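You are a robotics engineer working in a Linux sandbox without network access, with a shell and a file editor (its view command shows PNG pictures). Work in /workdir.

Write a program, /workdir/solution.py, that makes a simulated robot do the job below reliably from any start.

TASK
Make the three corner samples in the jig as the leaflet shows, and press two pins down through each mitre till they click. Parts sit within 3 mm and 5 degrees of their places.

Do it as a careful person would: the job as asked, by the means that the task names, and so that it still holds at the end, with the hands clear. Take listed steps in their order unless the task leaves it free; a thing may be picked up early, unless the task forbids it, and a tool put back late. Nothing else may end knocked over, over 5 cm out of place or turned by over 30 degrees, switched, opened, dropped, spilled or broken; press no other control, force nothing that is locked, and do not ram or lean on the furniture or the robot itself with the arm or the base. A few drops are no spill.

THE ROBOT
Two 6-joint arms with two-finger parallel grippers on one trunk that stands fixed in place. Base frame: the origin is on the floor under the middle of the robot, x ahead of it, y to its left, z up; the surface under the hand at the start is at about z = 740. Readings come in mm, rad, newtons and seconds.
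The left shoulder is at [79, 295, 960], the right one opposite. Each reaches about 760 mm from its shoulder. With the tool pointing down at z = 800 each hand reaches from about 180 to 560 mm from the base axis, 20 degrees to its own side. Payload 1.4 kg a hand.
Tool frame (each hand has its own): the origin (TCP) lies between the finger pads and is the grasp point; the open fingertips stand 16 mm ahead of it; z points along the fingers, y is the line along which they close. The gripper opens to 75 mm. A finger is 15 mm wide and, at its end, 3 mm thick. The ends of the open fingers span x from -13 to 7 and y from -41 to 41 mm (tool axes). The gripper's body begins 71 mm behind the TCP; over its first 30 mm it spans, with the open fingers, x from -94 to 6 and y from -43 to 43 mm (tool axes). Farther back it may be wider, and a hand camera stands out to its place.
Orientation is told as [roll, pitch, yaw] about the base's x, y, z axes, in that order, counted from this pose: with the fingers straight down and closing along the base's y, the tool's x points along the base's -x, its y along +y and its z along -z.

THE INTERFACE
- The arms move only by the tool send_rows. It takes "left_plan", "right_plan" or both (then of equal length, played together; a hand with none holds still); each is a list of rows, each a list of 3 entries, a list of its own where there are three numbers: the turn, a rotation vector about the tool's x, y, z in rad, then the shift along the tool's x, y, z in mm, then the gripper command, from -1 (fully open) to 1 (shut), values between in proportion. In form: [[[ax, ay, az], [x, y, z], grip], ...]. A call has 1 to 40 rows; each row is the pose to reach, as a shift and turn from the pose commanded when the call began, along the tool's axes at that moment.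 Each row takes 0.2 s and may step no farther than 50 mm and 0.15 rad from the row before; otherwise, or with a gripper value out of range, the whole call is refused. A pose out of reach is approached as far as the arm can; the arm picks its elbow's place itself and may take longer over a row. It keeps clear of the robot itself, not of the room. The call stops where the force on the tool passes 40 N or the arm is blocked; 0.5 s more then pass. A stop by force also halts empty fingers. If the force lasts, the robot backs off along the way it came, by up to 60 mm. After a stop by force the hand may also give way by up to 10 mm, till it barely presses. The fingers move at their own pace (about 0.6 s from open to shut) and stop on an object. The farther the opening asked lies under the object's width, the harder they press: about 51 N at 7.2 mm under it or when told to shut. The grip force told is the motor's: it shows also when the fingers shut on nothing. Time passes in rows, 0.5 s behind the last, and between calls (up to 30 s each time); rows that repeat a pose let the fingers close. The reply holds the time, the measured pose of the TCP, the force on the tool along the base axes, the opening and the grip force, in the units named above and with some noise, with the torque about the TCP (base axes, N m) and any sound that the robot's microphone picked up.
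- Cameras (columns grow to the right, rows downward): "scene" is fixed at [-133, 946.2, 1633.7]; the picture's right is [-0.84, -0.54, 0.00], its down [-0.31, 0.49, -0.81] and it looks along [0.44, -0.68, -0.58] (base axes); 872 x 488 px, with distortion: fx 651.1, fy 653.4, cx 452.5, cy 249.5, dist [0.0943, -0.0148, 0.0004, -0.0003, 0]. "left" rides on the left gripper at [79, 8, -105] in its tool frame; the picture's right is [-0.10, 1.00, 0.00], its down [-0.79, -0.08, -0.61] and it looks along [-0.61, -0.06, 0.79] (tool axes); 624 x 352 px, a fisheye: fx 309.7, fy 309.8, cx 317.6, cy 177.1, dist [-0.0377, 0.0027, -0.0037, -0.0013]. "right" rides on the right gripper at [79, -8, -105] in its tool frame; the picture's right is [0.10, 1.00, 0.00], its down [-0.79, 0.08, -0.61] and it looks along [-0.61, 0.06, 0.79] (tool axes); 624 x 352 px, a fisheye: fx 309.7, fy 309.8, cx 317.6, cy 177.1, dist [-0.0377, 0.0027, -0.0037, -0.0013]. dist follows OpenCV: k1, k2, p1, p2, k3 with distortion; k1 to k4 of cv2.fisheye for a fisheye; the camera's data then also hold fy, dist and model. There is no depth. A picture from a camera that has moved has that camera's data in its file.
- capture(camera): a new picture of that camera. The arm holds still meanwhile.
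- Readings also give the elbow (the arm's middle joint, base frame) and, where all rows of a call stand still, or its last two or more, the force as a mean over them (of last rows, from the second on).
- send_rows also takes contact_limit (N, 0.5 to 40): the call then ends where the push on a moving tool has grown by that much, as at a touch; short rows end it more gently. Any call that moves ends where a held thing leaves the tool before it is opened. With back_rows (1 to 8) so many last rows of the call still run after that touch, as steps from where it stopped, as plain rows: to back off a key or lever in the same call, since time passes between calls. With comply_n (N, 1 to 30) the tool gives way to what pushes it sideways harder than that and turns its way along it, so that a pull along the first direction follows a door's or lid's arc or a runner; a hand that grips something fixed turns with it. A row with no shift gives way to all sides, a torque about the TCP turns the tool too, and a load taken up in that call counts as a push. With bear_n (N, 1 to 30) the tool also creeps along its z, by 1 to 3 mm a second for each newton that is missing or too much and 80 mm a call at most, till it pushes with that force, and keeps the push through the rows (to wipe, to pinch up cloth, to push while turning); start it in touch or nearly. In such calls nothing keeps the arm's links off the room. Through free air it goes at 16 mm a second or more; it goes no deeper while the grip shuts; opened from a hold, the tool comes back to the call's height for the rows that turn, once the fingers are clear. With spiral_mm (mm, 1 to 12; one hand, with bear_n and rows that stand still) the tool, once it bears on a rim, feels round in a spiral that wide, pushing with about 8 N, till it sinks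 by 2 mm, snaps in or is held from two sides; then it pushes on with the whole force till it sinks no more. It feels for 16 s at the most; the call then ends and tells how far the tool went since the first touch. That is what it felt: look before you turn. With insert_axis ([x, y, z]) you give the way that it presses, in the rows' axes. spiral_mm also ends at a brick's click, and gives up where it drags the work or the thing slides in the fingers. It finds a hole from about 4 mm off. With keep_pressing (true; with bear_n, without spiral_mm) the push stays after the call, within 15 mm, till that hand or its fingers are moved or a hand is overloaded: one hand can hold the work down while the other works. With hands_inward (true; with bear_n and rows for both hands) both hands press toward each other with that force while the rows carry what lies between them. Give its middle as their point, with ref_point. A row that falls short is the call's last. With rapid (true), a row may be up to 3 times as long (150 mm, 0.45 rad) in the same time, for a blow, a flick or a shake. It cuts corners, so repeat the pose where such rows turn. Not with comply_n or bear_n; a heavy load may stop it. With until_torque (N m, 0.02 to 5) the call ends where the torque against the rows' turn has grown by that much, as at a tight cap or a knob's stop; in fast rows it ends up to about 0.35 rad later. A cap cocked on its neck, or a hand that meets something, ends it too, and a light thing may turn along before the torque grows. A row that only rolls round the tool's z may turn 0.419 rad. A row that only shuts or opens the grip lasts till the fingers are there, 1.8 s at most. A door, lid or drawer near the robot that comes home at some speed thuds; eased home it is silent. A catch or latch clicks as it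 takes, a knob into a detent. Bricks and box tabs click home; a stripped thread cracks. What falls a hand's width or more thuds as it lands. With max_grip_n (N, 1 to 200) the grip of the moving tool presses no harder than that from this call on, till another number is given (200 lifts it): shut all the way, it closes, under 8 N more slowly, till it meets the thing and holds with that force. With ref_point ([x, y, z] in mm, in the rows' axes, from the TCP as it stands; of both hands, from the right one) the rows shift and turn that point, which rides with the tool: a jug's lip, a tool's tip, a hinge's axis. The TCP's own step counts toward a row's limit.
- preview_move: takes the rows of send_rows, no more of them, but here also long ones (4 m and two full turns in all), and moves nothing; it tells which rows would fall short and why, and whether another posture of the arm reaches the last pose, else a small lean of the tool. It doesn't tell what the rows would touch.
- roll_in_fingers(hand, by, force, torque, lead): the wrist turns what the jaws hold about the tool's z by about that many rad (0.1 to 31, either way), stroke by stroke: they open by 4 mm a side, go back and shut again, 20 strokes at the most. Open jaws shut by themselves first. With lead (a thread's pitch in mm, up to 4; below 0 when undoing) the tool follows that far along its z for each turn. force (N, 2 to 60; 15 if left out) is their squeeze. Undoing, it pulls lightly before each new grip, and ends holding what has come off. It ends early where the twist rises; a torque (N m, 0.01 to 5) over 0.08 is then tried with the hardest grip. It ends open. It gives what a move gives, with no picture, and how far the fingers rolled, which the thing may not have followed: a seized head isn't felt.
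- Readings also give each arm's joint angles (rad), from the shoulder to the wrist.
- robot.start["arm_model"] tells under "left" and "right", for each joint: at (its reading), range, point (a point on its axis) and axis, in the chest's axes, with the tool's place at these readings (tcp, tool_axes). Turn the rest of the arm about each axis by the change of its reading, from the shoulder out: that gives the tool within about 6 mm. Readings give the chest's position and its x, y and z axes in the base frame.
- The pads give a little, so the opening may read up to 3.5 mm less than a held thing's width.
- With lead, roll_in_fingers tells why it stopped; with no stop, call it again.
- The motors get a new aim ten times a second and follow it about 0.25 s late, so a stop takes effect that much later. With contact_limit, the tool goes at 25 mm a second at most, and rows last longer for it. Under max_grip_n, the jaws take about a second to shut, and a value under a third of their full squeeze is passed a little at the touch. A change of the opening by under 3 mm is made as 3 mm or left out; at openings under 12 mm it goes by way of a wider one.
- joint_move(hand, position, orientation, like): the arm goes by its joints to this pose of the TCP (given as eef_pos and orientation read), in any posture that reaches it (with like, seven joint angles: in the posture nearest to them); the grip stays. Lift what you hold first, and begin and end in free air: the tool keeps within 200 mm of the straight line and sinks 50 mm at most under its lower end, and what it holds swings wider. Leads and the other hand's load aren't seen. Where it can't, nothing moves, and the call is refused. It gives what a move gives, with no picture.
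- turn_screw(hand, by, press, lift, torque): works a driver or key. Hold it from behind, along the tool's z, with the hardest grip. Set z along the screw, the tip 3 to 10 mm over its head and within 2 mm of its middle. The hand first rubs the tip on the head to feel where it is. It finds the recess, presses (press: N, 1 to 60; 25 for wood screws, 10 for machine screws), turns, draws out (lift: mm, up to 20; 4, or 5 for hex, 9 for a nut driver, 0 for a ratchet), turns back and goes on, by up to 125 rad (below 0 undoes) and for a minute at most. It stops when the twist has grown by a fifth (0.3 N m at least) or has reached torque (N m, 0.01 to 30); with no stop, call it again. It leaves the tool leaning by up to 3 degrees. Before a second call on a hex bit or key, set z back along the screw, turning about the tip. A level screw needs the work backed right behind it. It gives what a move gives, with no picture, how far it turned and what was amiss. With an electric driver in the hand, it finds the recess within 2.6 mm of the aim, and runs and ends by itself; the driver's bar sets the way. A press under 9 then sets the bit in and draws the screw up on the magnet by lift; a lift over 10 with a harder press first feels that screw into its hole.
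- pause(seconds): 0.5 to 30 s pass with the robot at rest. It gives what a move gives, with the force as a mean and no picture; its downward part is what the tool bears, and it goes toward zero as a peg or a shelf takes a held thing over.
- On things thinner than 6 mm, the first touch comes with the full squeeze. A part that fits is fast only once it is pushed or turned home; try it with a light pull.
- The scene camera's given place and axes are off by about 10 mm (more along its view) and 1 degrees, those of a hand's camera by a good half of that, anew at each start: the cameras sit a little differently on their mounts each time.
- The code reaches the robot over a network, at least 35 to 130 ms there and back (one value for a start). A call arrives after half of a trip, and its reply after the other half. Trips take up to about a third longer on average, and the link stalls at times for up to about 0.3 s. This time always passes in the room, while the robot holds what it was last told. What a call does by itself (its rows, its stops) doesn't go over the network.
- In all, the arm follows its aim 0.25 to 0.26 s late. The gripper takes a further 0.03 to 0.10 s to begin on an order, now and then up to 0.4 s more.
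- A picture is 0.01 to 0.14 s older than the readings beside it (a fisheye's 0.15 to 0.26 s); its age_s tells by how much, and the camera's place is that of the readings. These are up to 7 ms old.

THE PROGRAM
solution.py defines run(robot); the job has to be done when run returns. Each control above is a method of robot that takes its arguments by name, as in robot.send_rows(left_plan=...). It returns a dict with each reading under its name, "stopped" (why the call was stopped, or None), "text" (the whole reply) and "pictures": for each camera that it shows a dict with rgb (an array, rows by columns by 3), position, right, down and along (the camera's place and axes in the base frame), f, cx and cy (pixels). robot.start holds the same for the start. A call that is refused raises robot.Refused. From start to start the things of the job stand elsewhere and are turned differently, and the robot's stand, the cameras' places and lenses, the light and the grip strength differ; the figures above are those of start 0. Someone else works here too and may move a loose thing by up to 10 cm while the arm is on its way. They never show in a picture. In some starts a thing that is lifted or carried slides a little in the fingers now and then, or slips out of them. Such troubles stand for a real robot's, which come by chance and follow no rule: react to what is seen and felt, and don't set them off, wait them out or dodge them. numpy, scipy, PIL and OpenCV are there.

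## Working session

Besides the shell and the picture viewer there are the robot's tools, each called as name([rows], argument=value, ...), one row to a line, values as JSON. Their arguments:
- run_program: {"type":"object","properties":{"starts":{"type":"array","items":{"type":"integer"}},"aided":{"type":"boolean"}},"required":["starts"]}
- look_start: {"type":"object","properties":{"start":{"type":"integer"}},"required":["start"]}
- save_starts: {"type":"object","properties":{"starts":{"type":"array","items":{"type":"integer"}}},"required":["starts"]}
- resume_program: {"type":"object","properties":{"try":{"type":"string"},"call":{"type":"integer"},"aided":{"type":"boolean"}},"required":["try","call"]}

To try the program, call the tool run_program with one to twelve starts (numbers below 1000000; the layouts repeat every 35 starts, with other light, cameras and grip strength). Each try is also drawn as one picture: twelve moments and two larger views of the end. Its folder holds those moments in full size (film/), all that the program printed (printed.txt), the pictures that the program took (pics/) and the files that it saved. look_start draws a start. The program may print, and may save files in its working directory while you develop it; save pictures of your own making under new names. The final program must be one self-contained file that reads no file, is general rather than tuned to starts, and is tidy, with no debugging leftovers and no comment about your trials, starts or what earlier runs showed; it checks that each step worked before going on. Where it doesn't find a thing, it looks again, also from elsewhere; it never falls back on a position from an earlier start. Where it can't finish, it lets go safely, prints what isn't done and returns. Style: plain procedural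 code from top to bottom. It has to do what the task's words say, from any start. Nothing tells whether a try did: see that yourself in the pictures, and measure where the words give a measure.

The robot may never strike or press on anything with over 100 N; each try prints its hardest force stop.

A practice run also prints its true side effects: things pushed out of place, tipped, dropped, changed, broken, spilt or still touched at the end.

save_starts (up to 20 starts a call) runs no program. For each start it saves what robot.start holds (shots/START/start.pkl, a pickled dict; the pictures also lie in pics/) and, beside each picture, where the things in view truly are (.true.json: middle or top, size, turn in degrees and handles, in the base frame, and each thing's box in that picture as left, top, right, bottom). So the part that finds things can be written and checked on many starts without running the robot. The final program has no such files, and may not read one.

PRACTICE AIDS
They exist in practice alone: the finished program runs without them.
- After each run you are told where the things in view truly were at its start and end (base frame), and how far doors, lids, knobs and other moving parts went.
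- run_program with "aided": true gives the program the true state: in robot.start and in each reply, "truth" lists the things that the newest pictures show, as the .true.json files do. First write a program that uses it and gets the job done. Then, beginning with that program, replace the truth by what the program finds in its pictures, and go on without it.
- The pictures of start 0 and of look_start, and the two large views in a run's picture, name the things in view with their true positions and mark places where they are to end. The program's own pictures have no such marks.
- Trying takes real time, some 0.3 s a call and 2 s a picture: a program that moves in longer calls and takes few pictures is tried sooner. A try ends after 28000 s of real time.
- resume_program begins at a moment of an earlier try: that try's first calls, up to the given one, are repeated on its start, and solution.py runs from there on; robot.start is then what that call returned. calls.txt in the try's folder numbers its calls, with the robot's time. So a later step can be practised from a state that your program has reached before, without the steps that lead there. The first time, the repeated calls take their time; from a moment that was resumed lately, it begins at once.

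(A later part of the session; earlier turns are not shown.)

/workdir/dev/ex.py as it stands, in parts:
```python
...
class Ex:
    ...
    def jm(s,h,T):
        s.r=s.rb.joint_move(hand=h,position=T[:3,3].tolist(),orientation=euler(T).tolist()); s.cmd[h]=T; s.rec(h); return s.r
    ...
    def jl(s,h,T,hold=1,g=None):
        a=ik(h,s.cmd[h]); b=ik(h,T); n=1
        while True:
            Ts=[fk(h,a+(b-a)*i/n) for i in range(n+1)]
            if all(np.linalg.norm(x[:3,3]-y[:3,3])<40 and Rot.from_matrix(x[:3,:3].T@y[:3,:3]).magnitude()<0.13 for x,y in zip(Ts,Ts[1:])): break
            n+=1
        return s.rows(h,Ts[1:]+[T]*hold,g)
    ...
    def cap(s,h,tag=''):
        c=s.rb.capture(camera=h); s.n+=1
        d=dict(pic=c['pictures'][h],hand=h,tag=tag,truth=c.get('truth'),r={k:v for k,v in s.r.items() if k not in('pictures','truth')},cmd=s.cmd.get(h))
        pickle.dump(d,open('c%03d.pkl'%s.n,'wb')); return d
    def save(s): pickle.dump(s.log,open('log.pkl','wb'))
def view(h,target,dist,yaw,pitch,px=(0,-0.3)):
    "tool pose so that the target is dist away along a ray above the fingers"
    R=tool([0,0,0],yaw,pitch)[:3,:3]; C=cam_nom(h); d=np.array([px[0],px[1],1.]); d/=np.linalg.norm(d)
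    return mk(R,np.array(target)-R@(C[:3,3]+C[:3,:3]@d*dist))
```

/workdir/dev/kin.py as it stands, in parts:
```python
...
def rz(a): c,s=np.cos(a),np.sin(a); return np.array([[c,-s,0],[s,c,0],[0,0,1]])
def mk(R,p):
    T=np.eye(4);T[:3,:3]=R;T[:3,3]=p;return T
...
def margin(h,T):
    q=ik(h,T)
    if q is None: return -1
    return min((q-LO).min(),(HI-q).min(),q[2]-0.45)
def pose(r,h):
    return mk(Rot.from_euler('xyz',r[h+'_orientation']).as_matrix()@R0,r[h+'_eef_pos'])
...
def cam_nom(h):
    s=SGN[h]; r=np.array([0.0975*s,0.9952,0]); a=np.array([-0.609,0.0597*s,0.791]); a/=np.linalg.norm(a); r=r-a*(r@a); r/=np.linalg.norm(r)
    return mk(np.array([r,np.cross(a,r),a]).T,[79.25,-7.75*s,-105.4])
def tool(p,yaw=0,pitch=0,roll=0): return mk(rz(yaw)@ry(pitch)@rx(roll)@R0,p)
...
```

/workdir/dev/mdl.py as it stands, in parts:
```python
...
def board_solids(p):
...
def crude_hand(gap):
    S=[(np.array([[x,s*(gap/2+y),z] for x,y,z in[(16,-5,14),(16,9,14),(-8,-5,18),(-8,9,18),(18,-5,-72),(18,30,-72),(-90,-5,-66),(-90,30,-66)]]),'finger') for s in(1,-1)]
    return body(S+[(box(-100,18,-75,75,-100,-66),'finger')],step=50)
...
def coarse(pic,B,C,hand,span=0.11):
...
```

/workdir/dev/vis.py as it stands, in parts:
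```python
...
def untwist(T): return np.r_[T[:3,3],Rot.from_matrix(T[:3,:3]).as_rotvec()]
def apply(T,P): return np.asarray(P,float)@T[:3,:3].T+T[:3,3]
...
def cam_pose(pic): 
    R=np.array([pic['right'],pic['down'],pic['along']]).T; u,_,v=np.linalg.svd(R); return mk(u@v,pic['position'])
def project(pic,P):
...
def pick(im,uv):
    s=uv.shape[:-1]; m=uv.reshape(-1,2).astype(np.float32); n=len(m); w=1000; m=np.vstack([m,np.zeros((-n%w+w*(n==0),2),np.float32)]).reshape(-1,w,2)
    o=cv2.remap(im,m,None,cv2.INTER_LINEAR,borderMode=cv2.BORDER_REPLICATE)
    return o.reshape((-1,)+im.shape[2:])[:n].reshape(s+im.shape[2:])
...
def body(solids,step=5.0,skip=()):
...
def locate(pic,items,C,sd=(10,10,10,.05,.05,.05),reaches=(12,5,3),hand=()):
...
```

run_program(starts=[10])

```text
start 10: the program ran to its end; ended at 80 s after 59 calls; force stops 0; side effects: sample board is still touched; picture: runs/008_start10/film.png
truly, at the start (base frame, mm): upright sample leg middle [374.0, 430.0, 799.0], turned -37.0 degrees; lying sample leg middle [518.0, -283.0, 764.0], turned -86.0 degrees; upright sample leg middle [605.0, 369.0, 799.0], turned -108.0 degrees; lying sample leg middle [322.0, -36.0, 764.0], turned 100.0 degrees; upright sample leg middle [627.0, 324.0, 799.0], turned 21.0 degrees; lying sample leg middle [632.0, 36.0, 764.0], turned 67.0 degrees; corner sample job board middle [480.0, 68.0, 757.0], turned -90.0 degrees; pinning jig middle [540.0, 68.0, 798.0], turned -90.0 degrees; keepsake button middle [333.0, 588.0, 750.0], turned -90.0 degrees
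truly, at the end (base frame, mm): upright sample leg middle [374.0, 430.0, 799.0], turned -37.0 degrees; lying sample leg middle [513.0, -303.0, 758.0], turned -103.0 degrees; upright sample leg middle [605.0, 369.0, 799.0], turned -108.0 degrees; lying sample leg middle [322.0, -36.0, 764.0], turned 100.0 degrees; upright sample leg middle [627.0, 324.0, 799.0], turned 21.0 degrees; lying sample leg middle [632.0, 36.0, 764.0], turned 67.0 degrees; keepsake button middle [333.0, 588.0, 750.0], turned -90.0 degrees; peg holder middle [333.0, 648.0, 744.0], turned -90.0 degrees; pinning jig middle [540.0, 68.0, 798.0], turned -90.0 degrees; corner sample job board middle [480.0, 68.0, 757.0], turned -90.0 degrees; keepsake plate middle [333.0, 688.0, 750.0], turned -90.0 degrees; leaflet middle [802.0, 13.0, 873.0], turned -92.0 degrees
```

```bash
cd /workdir; cat mp.py t3.py lst.py up.py
```

```text
import sys,cv2,numpy as np,pickle
# mp.py out cols scale run idx...   (pictures turned upright)
out=sys.argv[1]; cols=int(sys.argv[2]); sc=float(sys.argv[3]); run=sys.argv[4]
ims=[]; crop=None
for f in sys.argv[5:]:
    if ',' in f: crop=list(map(int,f.split(','))); continue
    d=pickle.load(open(f'{run}/c{int(f):03d}.pkl','rb')); im=d['pic']['rgb'][:,:,::-1]
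    if crop: im=im[crop[1]:crop[3],crop[0]:crop[2]]
    im=(255*(im/255.)**0.75).astype(np.uint8)
    im=cv2.resize(np.ascontiguousarray(im[::-1,::-1]),None,fx=sc,fy=sc,interpolation=cv2.INTER_CUBIC if sc>1 else cv2.INTER_AREA)
    cv2.putText(im,f+' '+d['tag'],(3,14),0,0.5,(0,255,255),1); ims.append(im)
h=max(i.shape[0] for i in ims); w=max(i.shape[1] for i in ims)
rows=(len(ims)+cols-1)//cols
M=np.zeros((rows*h,cols*w,3),np.uint8)
for k,i in enumerate(ims): M[k//cols*h:k//cols*h+i.shape[0],k%cols*w:k%cols*w+i.shape[1]]=i
cv2.imwrite(out,M)
import sys; sys.path.insert(0,'dev')
from mdl import *; import pickle,glob,time
np.set_printoptions(precision=1,suppress=True,linewidth=200)
B=body(board_solids(PAR),skip=('green',)); print(len(B['P']),B['planes'].shape)
out=[]
for run,c in (('006_start0',(480,68)),('007_start5',(430,68)),('007_start7',(480,18))):
    TB=mk(np.eye(3),[*c,749])
    for f in sorted(glob.glob(f'runs/{run}/c0*.pkl')):
        d=pickle.load(open(f,'rb')); h=d['hand']; pic=d['pic']
        if h=='scene' or d['tag'] in('leaflet','upred','upblack',''): continue
        hand=[(crude_hand(d['r'][h+'_finger_gap']),inv(cam_nom(h)))]
        C0=inv(TB)@cam_pose(pic); t=time.time(); C1,s=coarse(pic,B,C0,hand); t1=time.time()
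        C,o=locate(pic,[(B,np.eye(4))],C1,reaches=(20,10,6,3),hand=hand)
        x=untwist(inv(C0)@C); print(f[-19:-4],h[0],'%.2f %.2f'%(s,o['score']),o['n'],x[:3],np.degrees(x[3:]),'%.1f %.1f'%(t1-t,time.time()-t1))
        out.append(dict(f=f,C=C,score=o['score'],TB=TB))
pickle.dump(out,open('dev/views.pkl','wb'))
import json,sys,pickle
for s in map(int,sys.argv[1:]):
    t=json.load(open(f'shots/{s}/pics/000_scene.true.json'))['things']
    d=pickle.load(open(f'shots/{s}/start.pkl','rb'))
    print('---',s,d['left_eef_pos'],d['right_eef_pos'],d['chest position'],d['pictures']['scene']['position'])
    for x in sorted(t,key=lambda x:x['name']):
        print('  ',x['name'],x['centre'],x['size'],x['yaw'],x['tilt'],{k:v for k,v in x.items() if k not in('name','centre','size','yaw','tilt','box','foot_top_z')})
import sys,cv2
# up.py in out scale [x0 y0 x1 y1] [rot]
a=sys.argv
im=cv2.imread(a[1]); s=float(a[3])
if len(a)>=8:
    x0,y0,x1,y1=map(int,a[4:8]); im=im[y0:y1,x0:x1]
if a[-1]=='rot': im=im[::-1,::-1]
cv2.imwrite(a[2],cv2.resize(im,None,fx=s,fy=s,interpolation=cv2.INTER_CUBIC))
```

```bash
cd /workdir; ls runs/008_start10; cat runs/008_start10/printed.txt | head; python mp.py v/a.png 3 0.8 runs/008_start10 1 3 5 7 2 9 10 11 12 13 14 15
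```

```text
c001.pkl
c002.pkl
c003.pkl
c004.pkl
c005.pkl
c006.pkl
c007.pkl
c008.pkl
c009.pkl
c010.pkl
c011.pkl
c012.pkl
c013.pkl
c014.pkl
c015.pkl
c016.pkl
c017.pkl
c018.pkl
c019.pkl
c020.pkl
c021.pkl
c022.pkl
c023.pkl
c024.pkl
c025.pkl
c026.pkl
c027.pkl
calls.txt
film
film.png
log.pkl
pics
printed.txt
solution.py
```

View /workdir/v/a.png

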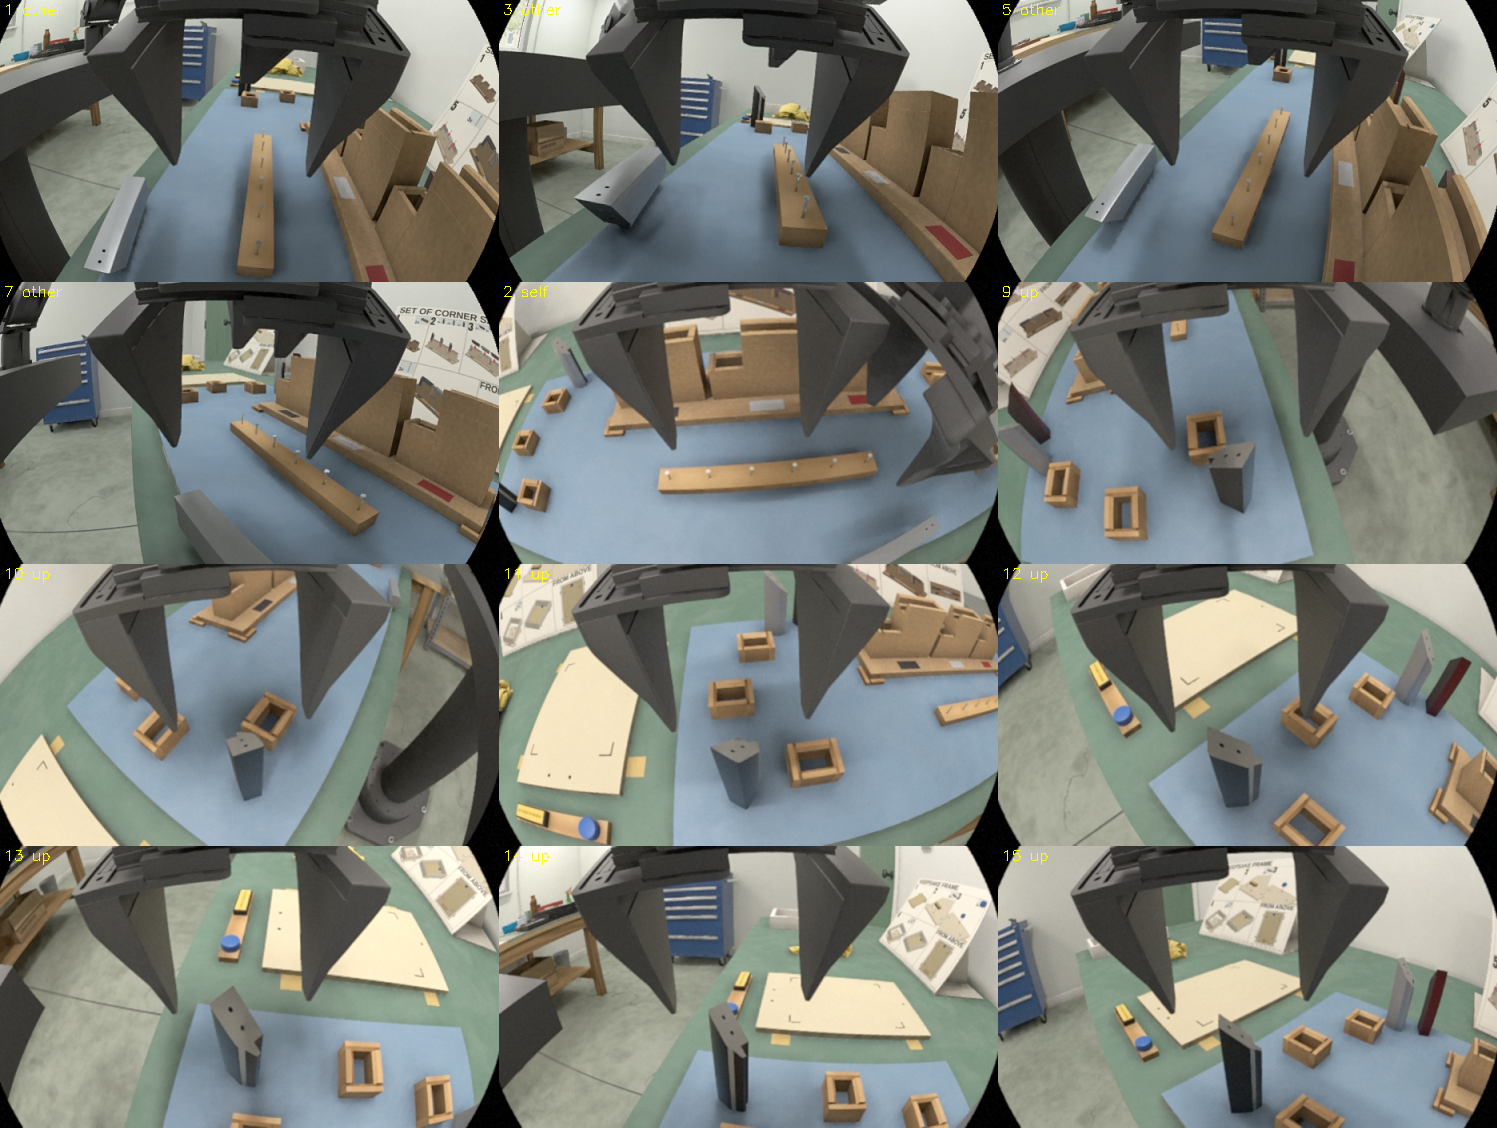

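```bash
cd /workdir; python mp.py v/a.png 3 0.8 runs/008_start10 16 17 18 19 20 21 22 23 24 25 26 27; tail -25 runs/008_start10/calls.txt | cut -c1-150
```

```text
35 42.8 s send_rows
36 42.9 s capture
37 45.6 s send_rows
38 47.4 s send_rows
39 52.0 s send_rows
40 52.0 s capture
41 54.4 s send_rows
42 54.4 s capture
43 56.8 s send_rows
44 56.8 s capture
45 59.2 s send_rows
46 59.2 s capture
47 61.8 s send_rows
48 61.9 s capture
49 66.4 s send_rows
50 70.2 s send_rows
51 70.2 s capture
52 72.6 s send_rows
53 72.7 s capture
54 75.0 s send_rows
55 75.1 s capture
56 77.4 s send_rows
57 77.5 s capture
58 79.8 s send_rows
59 79.9 s capture
```

View /workdir/v/a.png

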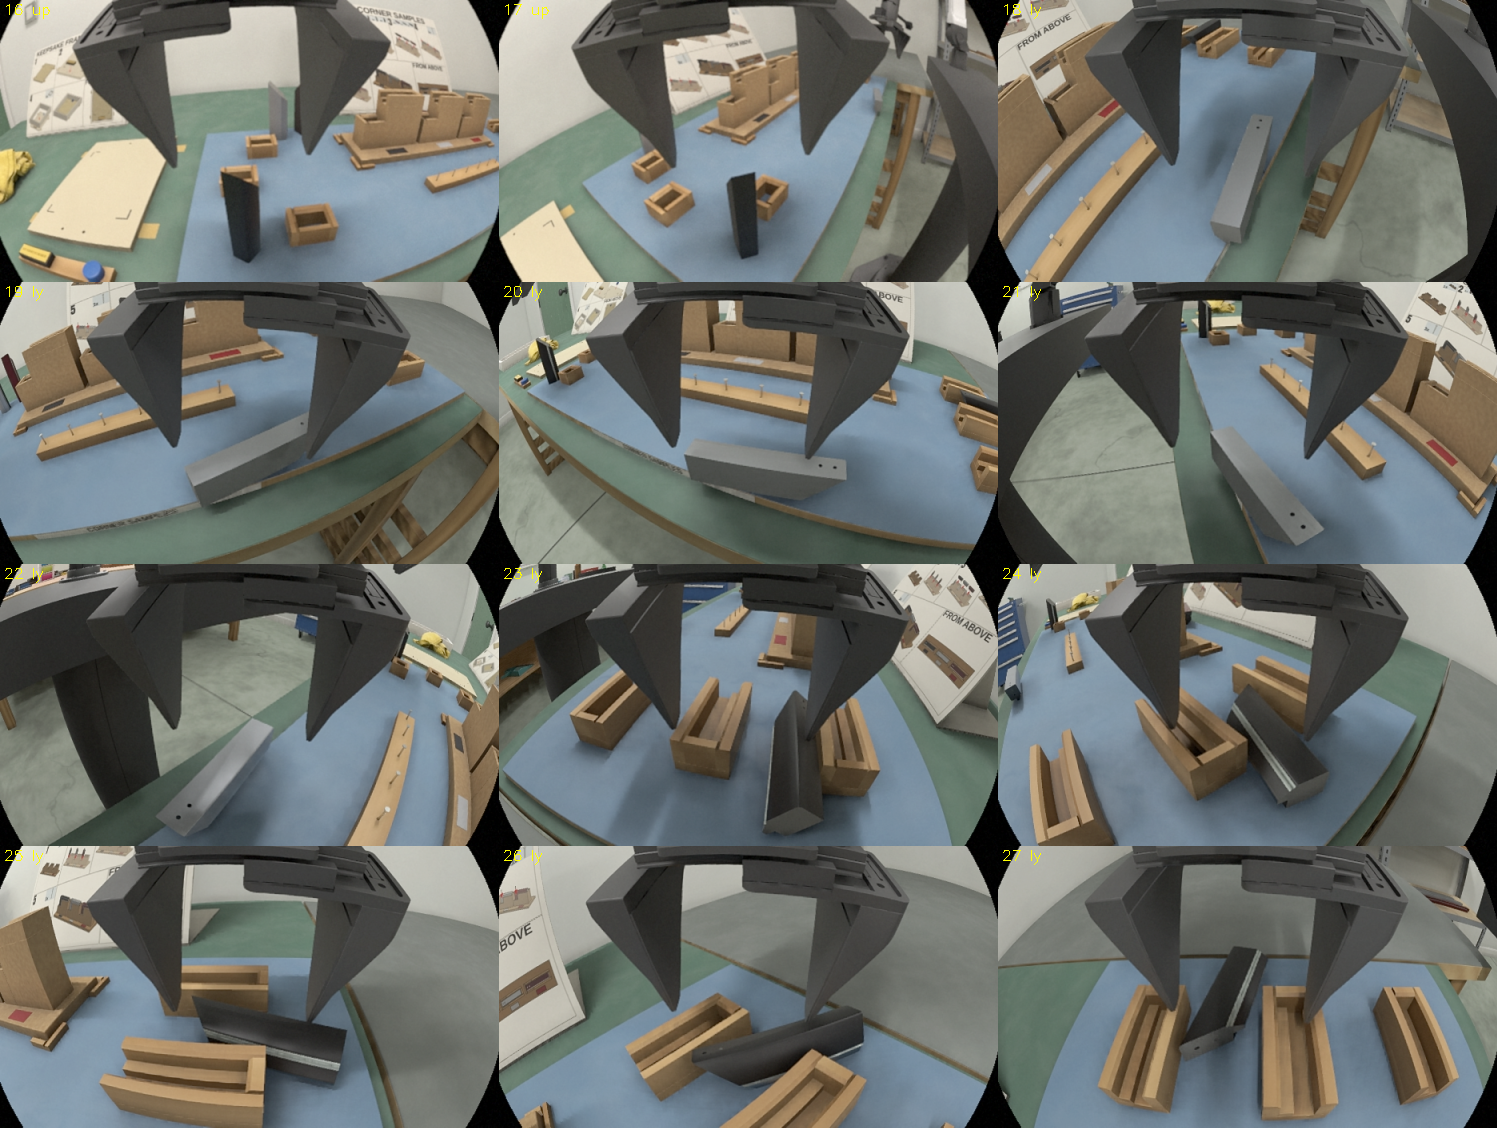

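```bash
cd /workdir; cat > zz.py <<'E'
import sys,cv2,numpy as np,pickle
# zz.py out cols scale w h run:idx:cx:cy ...  (cx,cy in upright picture px)
out=sys.argv[1]; cols=int(sys.argv[2]); sc=float(sys.argv[3]); w=int(sys.argv[4]); h=int(sys.argv[5]); ims=[]
for a in sys.argv[6:]:
    run,i,cx,cy=a.split(':'); import glob; run=glob.glob(f'runs/{run}*')[0]
    im=pickle.load(open(f'{run}/c{int(i):03d}.pkl','rb'))['pic']['rgb'][::-1,::-1,::-1]
    x=int(np.clip(int(cx)-w//2,0,im.shape[1]-w)); y=int(np.clip(int(cy)-h//2,0,im.shape[0]-h))
    im=(255*(im[y:y+h,x:x+w]/255.)**0.65).astype(np.uint8); im=cv2.resize(im,None,fx=sc,fy=sc,interpolation=cv2.INTER_CUBIC)
    cv2.putText(im,f'{i} {x},{y}',(3,14),0,0.5,(0,255,255),1); ims.append(im)
H,W=ims[0].shape[:2]; M=np.zeros(((len(ims)+cols-1)//cols*H,cols*W,3),np.uint8)
for k,i in enumerate(ims): M[k//cols*H:k//cols*H+H,k%cols*W:k%cols*W+W]=i
cv2.imwrite(out,M)
E
python zz.py v/a.png 3 3.6 130 130 008:23:365:290 008:24:365:255 008:13:297:235 008:12:297:255 008:25:380:255 008:14:290:260
```

```text
(no output)
```

View /workdir/v/a.png

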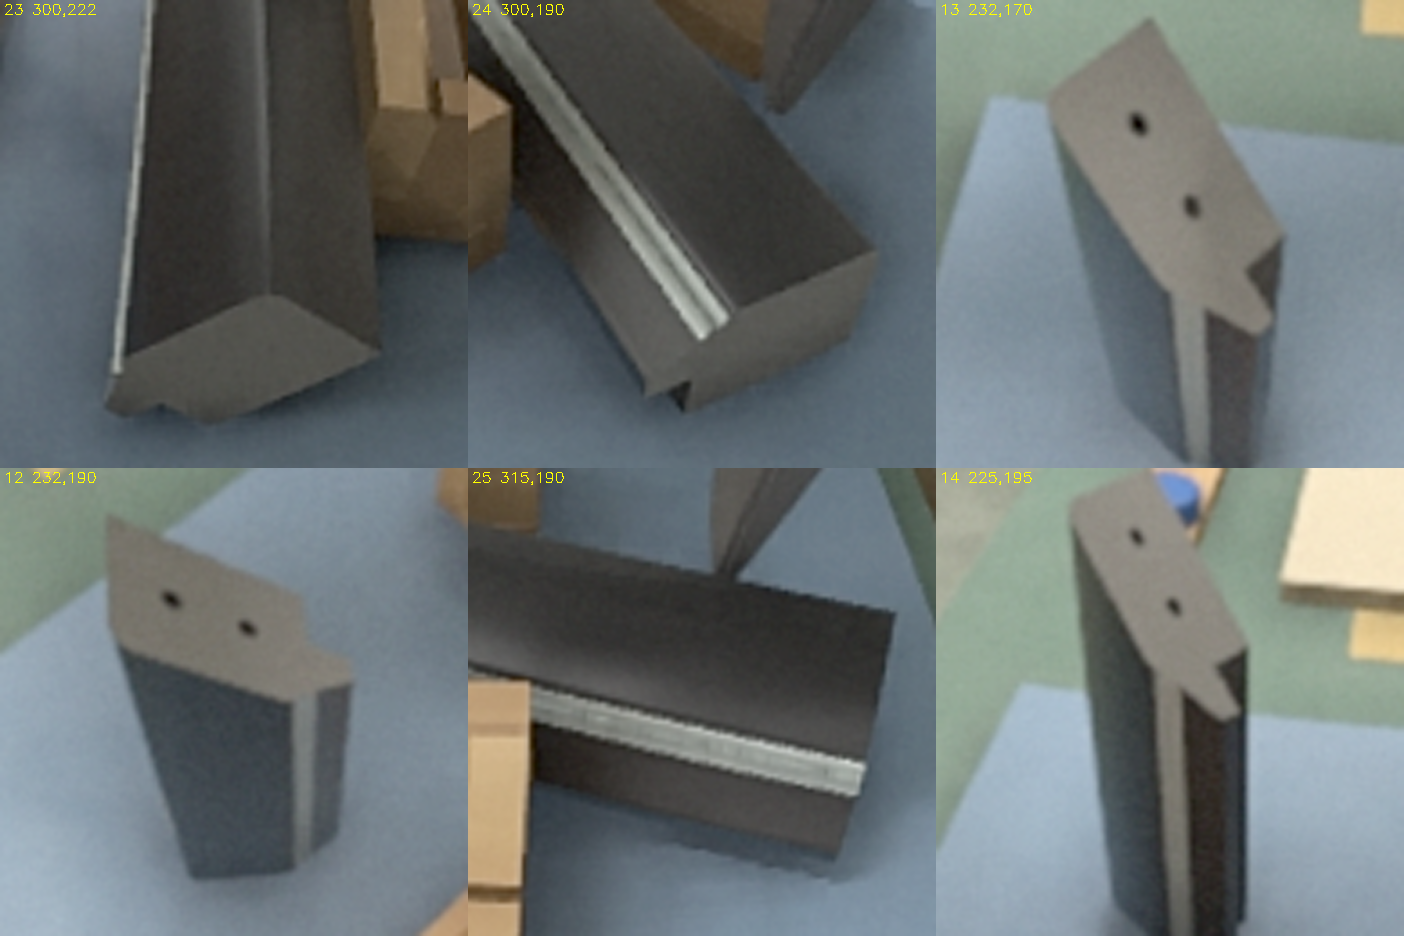

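```bash
cd /workdir; cat > solution.py <<'E'
import sys; sys.path.insert(0,'/workdir/dev')
from ex import *
def plan():
    L=[]
    base=tool([400,0,860],-1.05,-1.25)
    tip=base[:3,3]
    L.append(('left',tool([330,100,930],-0.8,-0.8),None,-1))
    L.append(('right',tool([350,-200,1000],0.8,-0.3),None,-1))
    for a in (1.57,0.8,0,-0.8,-1.57):
        L.append(('left',base@mk(rz(a),[0,0,0]),None,1 if abs(a)>1 else 0.5))
        L.append(('right',view('right',tip+[-8,14,0],185,0.6,-0.25,(0,-0.35)),'other',-1))
        if abs(a)>1 or a==0:
            L.append(('right',view('right',tip+[-8,14,0],190,1.7,-0.35,(0,-0.35)),'other',-1))
        L.append(('right',view('right',tip+[-8,14,0],260,0.6,-0.25,(0,-0.35)),None,-1))
    return L
def run(robot):
    e=Ex(robot)
    e.jm('left',tool([330,300,1000])); e.jm('right',tool([300,-400,1000]))
    for h,T,tag,g in plan():
        if margin(h,T)<0.02: continue
        r=e.jl(h,T,hold=3,g=g)
        if 'short' in r['text'] or 'reach' in r['text']: print(r['text'][:300])
        if tag:
            e.cap(h,tag); e.cap('left','self')
    e.save()
if __name__=='__main__':
    for h,T,tag,g in plan(): print(tag,T[:3,3].round(),round(margin(h,T),2),end='; ')
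E
python solution.py
```

```text
None [330. 100. 930.] 0.66; None [ 350. -200. 1000.] 0.4; None [400.   0. 860.] 0.3; other [393.  17. 933.] 0.39; other [391.   6. 937.] 0.38; None [361.  -7. 996.] 0.23; None [400.   0. 860.] 0.48; other [393.  17. 933.] 0.39; None [361.  -7. 996.] 0.23; None [400.   0. 860.] 0.59; other [393.  17. 933.] 0.39; other [391.   6. 937.] 0.38; None [361.  -7. 996.] 0.23; None [400.   0. 860.] 0.58; other [393.  17. 933.] 0.39; None [361.  -7. 996.] 0.23; None [400.   0. 860.] 0.48; other [393.  17. 933.] 0.39; other [391.   6. 937.] 0.38; None [361.  -7. 996.] 0.23; 
```

```bash
cd /workdir; sed -i 's/tip+\[-8,14,0\],185/tip+[0,0,0],205/; s/tip+\[-8,14,0\],190/tip+[0,0,0],215/' solution.py
```

```text
(no output)
```

run_program(starts=[10])

```text
start 10: the program ran to its end; ended at 51 s after 38 calls; force stops 0; side effects: none; picture: runs/009_start10/film.png
truly, at the start (base frame, mm): upright sample leg middle [374.0, 430.0, 799.0], turned -37.0 degrees; lying sample leg middle [518.0, -283.0, 764.0], turned -86.0 degrees; upright sample leg middle [605.0, 369.0, 799.0], turned -108.0 degrees; lying sample leg middle [322.0, -36.0, 764.0], turned 100.0 degrees; upright sample leg middle [627.0, 324.0, 799.0], turned 21.0 degrees; lying sample leg middle [632.0, 36.0, 764.0], turned 67.0 degrees; corner sample job board middle [480.0, 68.0, 757.0], turned -90.0 degrees; pinning jig middle [540.0, 68.0, 798.0], turned -90.0 degrees; keepsake button middle [333.0, 588.0, 750.0], turned -90.0 degrees
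truly, at the end (base frame, mm): upright sample leg middle [374.0, 430.0, 799.0], turned -37.0 degrees; lying sample leg middle [518.0, -283.0, 764.0], turned -86.0 degrees; upright sample leg middle [605.0, 369.0, 799.0], turned -108.0 degrees; lying sample leg middle [322.0, -36.0, 764.0], turned 100.0 degrees; upright sample leg middle [627.0, 324.0, 799.0], turned 21.0 degrees; lying sample leg middle [632.0, 36.0, 764.0], turned 67.0 degrees; corner pin middle [420.0, 168.0, 761.0], turned -90.0 degrees; corner pin middle [420.0, 128.0, 761.0], turned -90.0 degrees; corner pin middle [420.0, 88.0, 761.0], turned -90.0 degrees; corner pin middle [420.0, 48.0, 761.0], turned -90.0 degrees; corner pin middle [420.0, 8.0, 761.0], turned -90.0 degrees; corner pin middle [420.0, -32.0, 761.0], turned -90.0 degrees; corner sample job board middle [480.0, 68.0, 757.0], turned -90.0 degrees; pinning jig middle [540.0, 68.0, 798.0], turned -90.0 degrees; leaflet middle [802.0, 13.0, 873.0], turned -92.0 degrees
```

```bash
cd /workdir; cat runs/009_start10/printed.txt; python mp.py v/a.png 3 1.15 runs/009_start10 120,0,540,300 1 3 5 7 9 11 13 15 2
```

```text
(no output)
```

View /workdir/v/a.png

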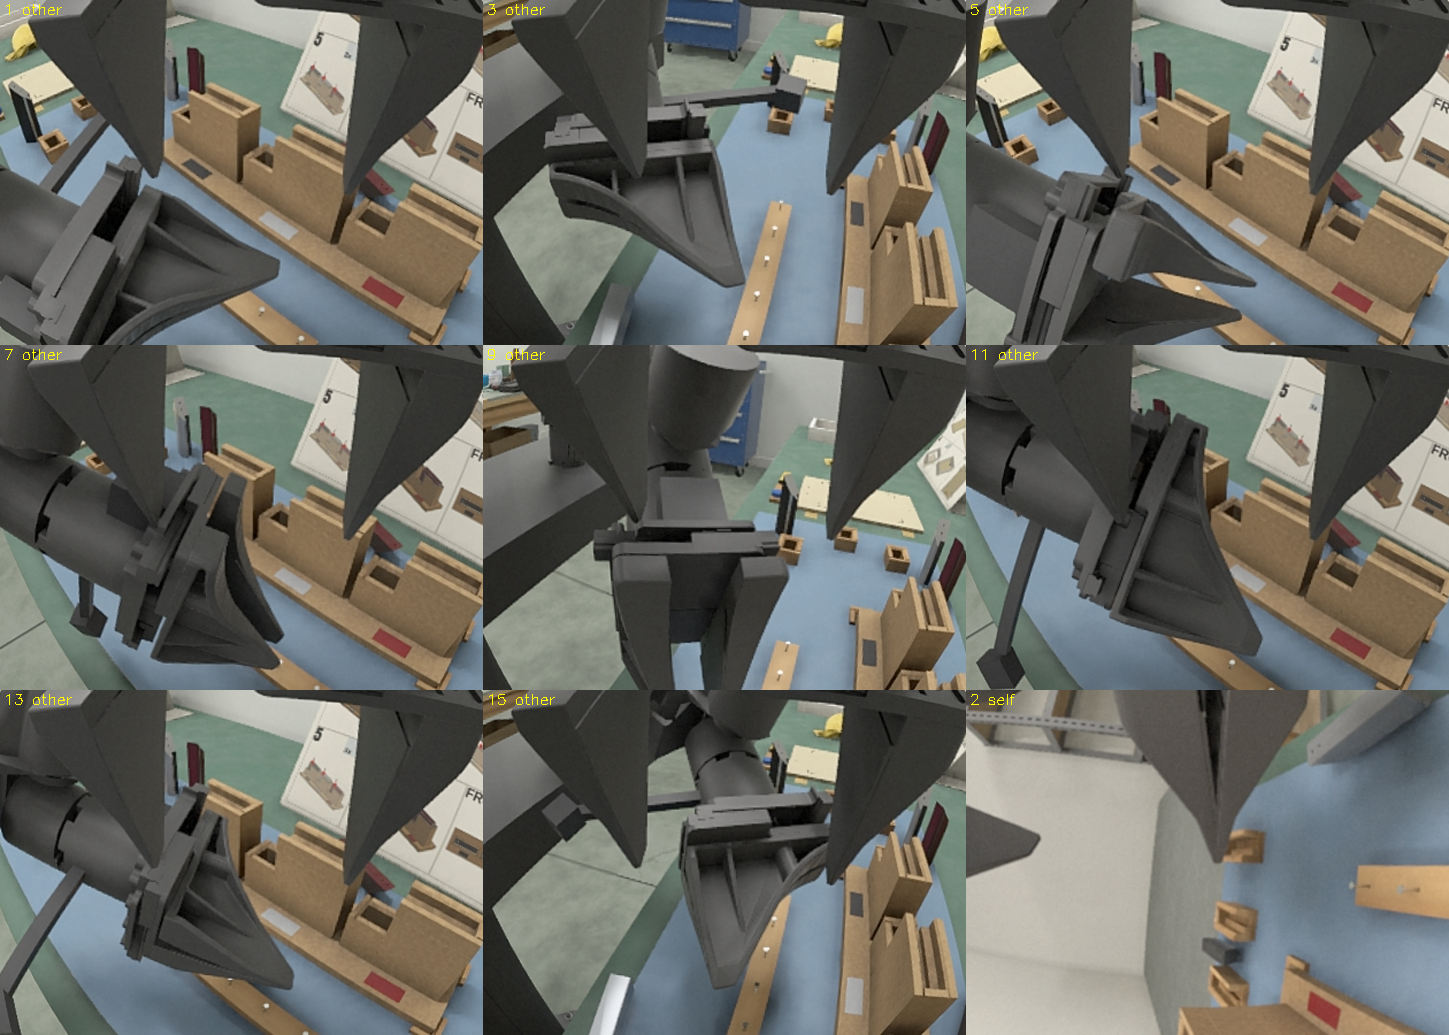

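```bash
cd /workdir; cat > t5.py <<'E'
import sys; sys.path.insert(0,'dev')
from mdl import *; import pickle,json
par=json.load(open('dev/par.json')); B=body(board_solids(par),skip=('green',)); TB=mk(np.eye(3),[480,68,749])
ims=[]
for i in (1,3,13,15):
    d=pickle.load(open(f'runs/009_start10/c{i:03d}.pkl','rb')); pic=d['pic']
    hand=[(crude_hand(75),inv(cam_nom('right')))]
    C0=inv(TB)@cam_pose(pic); C1,s=coarse(pic,B,C0,hand); C,o=locate(pic,[(B,np.eye(4))],C1,reaches=(20,10,6,3),hand=hand)
    print(o['score'],untwist(inv(C0)@C).round(2))
    T=inv(cam_pose(pic))@pose(d['r'],'left')
    sc=4; X,Z=np.meshgrid(np.arange(-110,40,1/sc),np.arange(-90,40,1/sc)); P=np.stack([X,0*X,Z],-1)
    im=pick(pic['rgb'].astype(np.float32),project(pic,apply(T,P)))[:,:,::-1]; im=(255*np.clip(im/200.,0,1)**0.6).astype(np.uint8).copy()
    for g in range(-110,40,10): im[:,(g+110)*sc]=(0,255,255) if g==0 else im[:,(g+110)*sc]//2+60
    for g in range(-90,40,10): im[(g+90)*sc]=(0,255,255) if g==0 else im[(g+90)*sc]//2+60
    ims.append(im)
cv2.imwrite('v/a.png',np.vstack([np.hstack(ims[:2]),np.hstack(ims[2:])]))
E
OMP_NUM_THREADS=1 python t5.py
```

```text
0.5681665627278799 [ 0.39  0.18  3.11 -0.03  0.01 -0.04]
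0.6703124996862332 [-3.22  5.76  6.72 -0.    0.01 -0.06]
0.5285469831891568 [ 2.68  0.21  2.91 -0.04  0.02 -0.04]
0.5583818377895509 [-2.94  6.41  6.8  -0.    0.01 -0.06]
```

View /workdir/v/a.png

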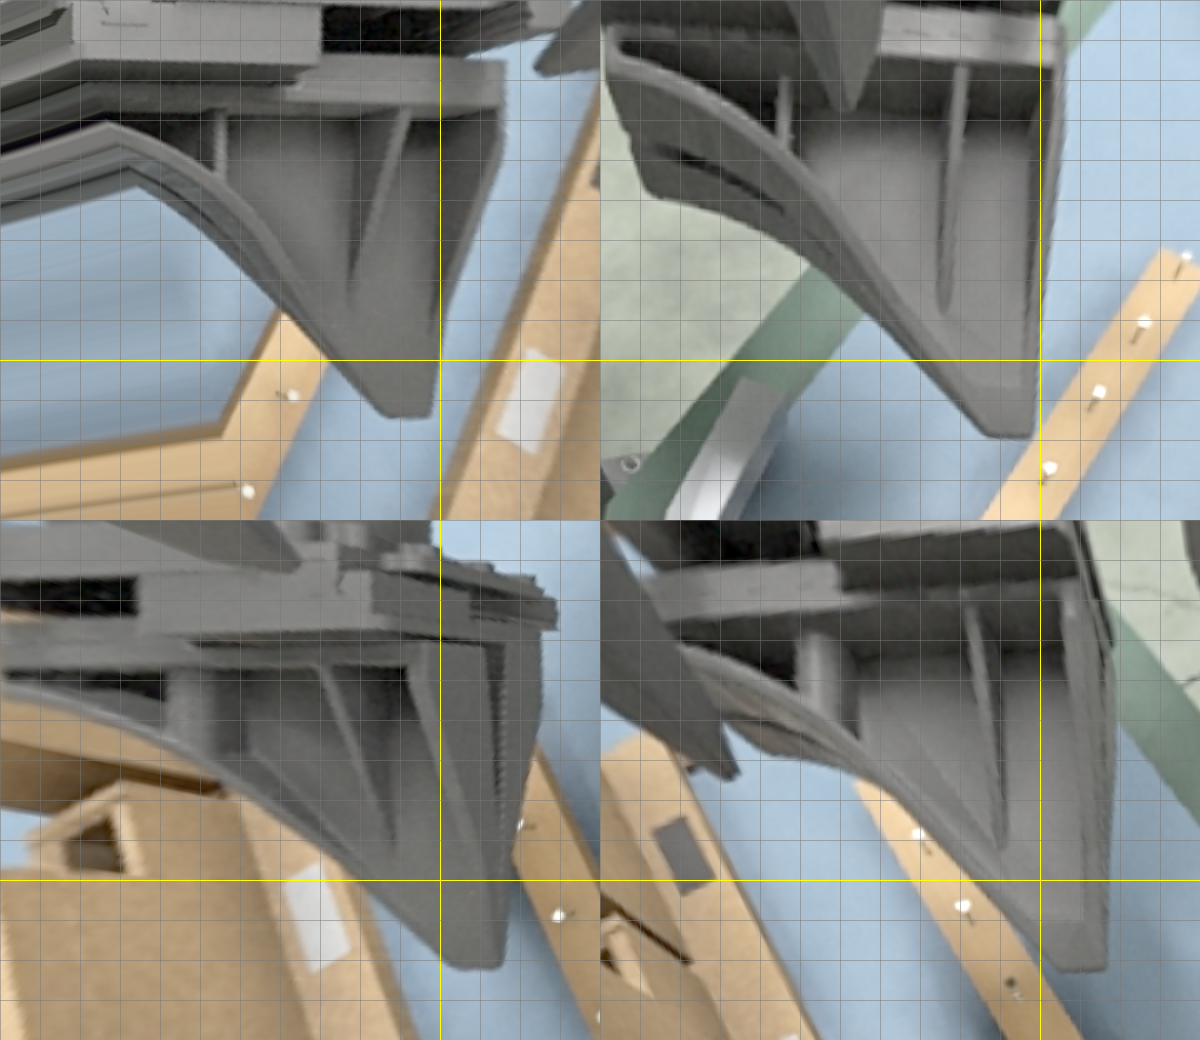

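```bash
cd /workdir; cat t4.py; python - <<'E'
import pickle,glob
for f in sorted(glob.glob('runs/007_start5/c*.pkl'))[:8]:
    d=pickle.load(open(f,'rb')); print(f,d['hand'],d['tag'],d['r'].get(d['hand']+'_finger_gap'))
E
python mp.py v/a.png 2 2.2 runs/007_start5 90,110,430,352 1 3 5 6
```

```text
import sys; sys.path.insert(0,'dev')
from mdl import *; import pickle,glob,time,os,json
np.set_printoptions(precision=2,suppress=True,linewidth=200)
VW=pickle.load(open('dev/views.pkl','rb')); par=dict(PAR)
if os.path.exists('dev/par.json'): par.update(json.load(open('dev/par.json')))
FIX=dict(pitch=125,udx=85,ux=-5,uy1=370,uy0=300); par.update(FIX)
lens=len(sys.argv)>1
for v in VW:
    d=pickle.load(open(v['f'],'rb')); v['pic']=d['pic']; h=d['hand']; v['hand']=[(crude_hand(d['r'][h+'_finger_gap']),inv(cam_nom(h)))]; v['cam']=v['f'][5:15]+h
cams=sorted({v['cam'] for v in VW}); keys=[k for k in par if k not in('bx','by')]+['bx','by']; nk=len(keys); n=nk+4*len(cams); dl=np.zeros((len(cams),4))
def setlens(pic,x): return dict(pic,f=309.7+x[0],fy=309.8+x[0],cx=317.6+x[1],cy=177.1+x[2],dist=np.array([-0.0377+x[3]/300,0.0027,-0.0037,-0.0013]))
def pts(B,p):
    V=np.vstack([v for v,_ in board_solids(p)]); i,j,u=B['iju']; return V[i]*(1-u)+V[j]*u
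for reach,sigs in ((5,(2.5,2,1.5)),(4,(1.5,1.2,1)),(3,(1,.8,.7)),(3,(.7,.6,.5)),(3,(.5,.5,.5))):
    B=body(board_solids(par),skip=('green',)); dP=np.stack([(pts(B,dict(par,**{k:par[k]+1e-3}))-B['P'])/1e-3 for k in keys],2)
    for v in VW:
        smooth(v['pic']); v['pic']=setlens(v['pic'],dl[cams.index(v['cam'])])
        I=inv(v['C']); v['E']=edges(v['pic'],[(B,I)]+v['hand'],0,I[:3,2],reach)
    for sg in sigs:
        H=np.diag(np.r_[np.full(nk,0.05),np.full(n-nk,0.01 if lens else 1e9)]); g=np.zeros(n); P=pts(B,par); tot=[]
        for k in FIX: H[keys.index(k),keys.index(k)]=1e8
        for v in VW:
            E=v['E']; c=cams.index(v['cam']); E['pic']=setlens(v['pic'],dl[c]); E['P']=P[E['idx']]; I=inv(v['C']); r,w=match(E,I,sg); w=w/sg**2
            Jc=slope(E,I,lambda x:inv(v['C']@twist(x)),6); Jp=-Jc[:,:3]@I[:3,:3]
            J=np.zeros((len(r),n)); J[:,:nk]=np.einsum('ic,ick->ik',Jp,dP[E['idx']]); Q=apply(I,E['P']); u0=project(E['pic'],Q)
            for a in range(4): J[:,nk+4*c+a]=((project(setlens(v['pic'],dl[c]+np.eye(4)[a]*.01),Q)-u0)*E['nr']).sum(1)/.01
            A=np.linalg.inv(Jc.T@(Jc*w[:,None])+1e-3*np.eye(6)); Bm=Jc.T@(J*w[:,None]); gc=Jc.T@(w*r)
            H+=J.T@(J*w[:,None])-Bm.T@A@Bm; g+=J.T@(w*r)-Bm.T@A@gc; v['s']=(A,Bm,gc); v['score']=w.sum()*sg**2/E['base'].sum(); tot.append(v['score'])
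        x=np.linalg.solve(H,g)
        for i,k in enumerate(keys): par[k]+=x[i]
        dl+=x[nk:].reshape(-1,4)
        for v in VW: A,Bm,gc=v['s']; v['C']=v['C']@twist(A@(gc-Bm@x))
    print(reach,np.mean(tot),np.min(tot))
sd=np.sqrt(np.diag(np.linalg.inv(H)))
print(' '.join('%s=%.2f(%.2f)'%(k,par[k],sd[i]) for i,k in enumerate(keys)))
for c,x in zip(cams,dl): print(c,x)
if not lens:
    json.dump(par,open('dev/par.json','w')); pickle.dump([{k:v[k] for k in('f','C','score','TB')} for v in VW],open('dev/views.pkl','wb'))
ims=[draw(v['E']['pic'],[v['E']],[inv(v['C'])],3,(0,0,624,230)) for v in (VW[1],VW[5])]
cv2.imwrite('v/a.png',np.vstack(ims))
runs/007_start5/c001.pkl left finger 75.0
runs/007_start5/c002.pkl left finger 60.0
runs/007_start5/c003.pkl left finger 45.0
runs/007_start5/c004.pkl left finger 30.0
runs/007_start5/c005.pkl left finger 15.0
runs/007_start5/c006.pkl left finger 0.0
runs/007_start5/c007.pkl left rand 75.0
runs/007_start5/c008.pkl left rand 75.0
```

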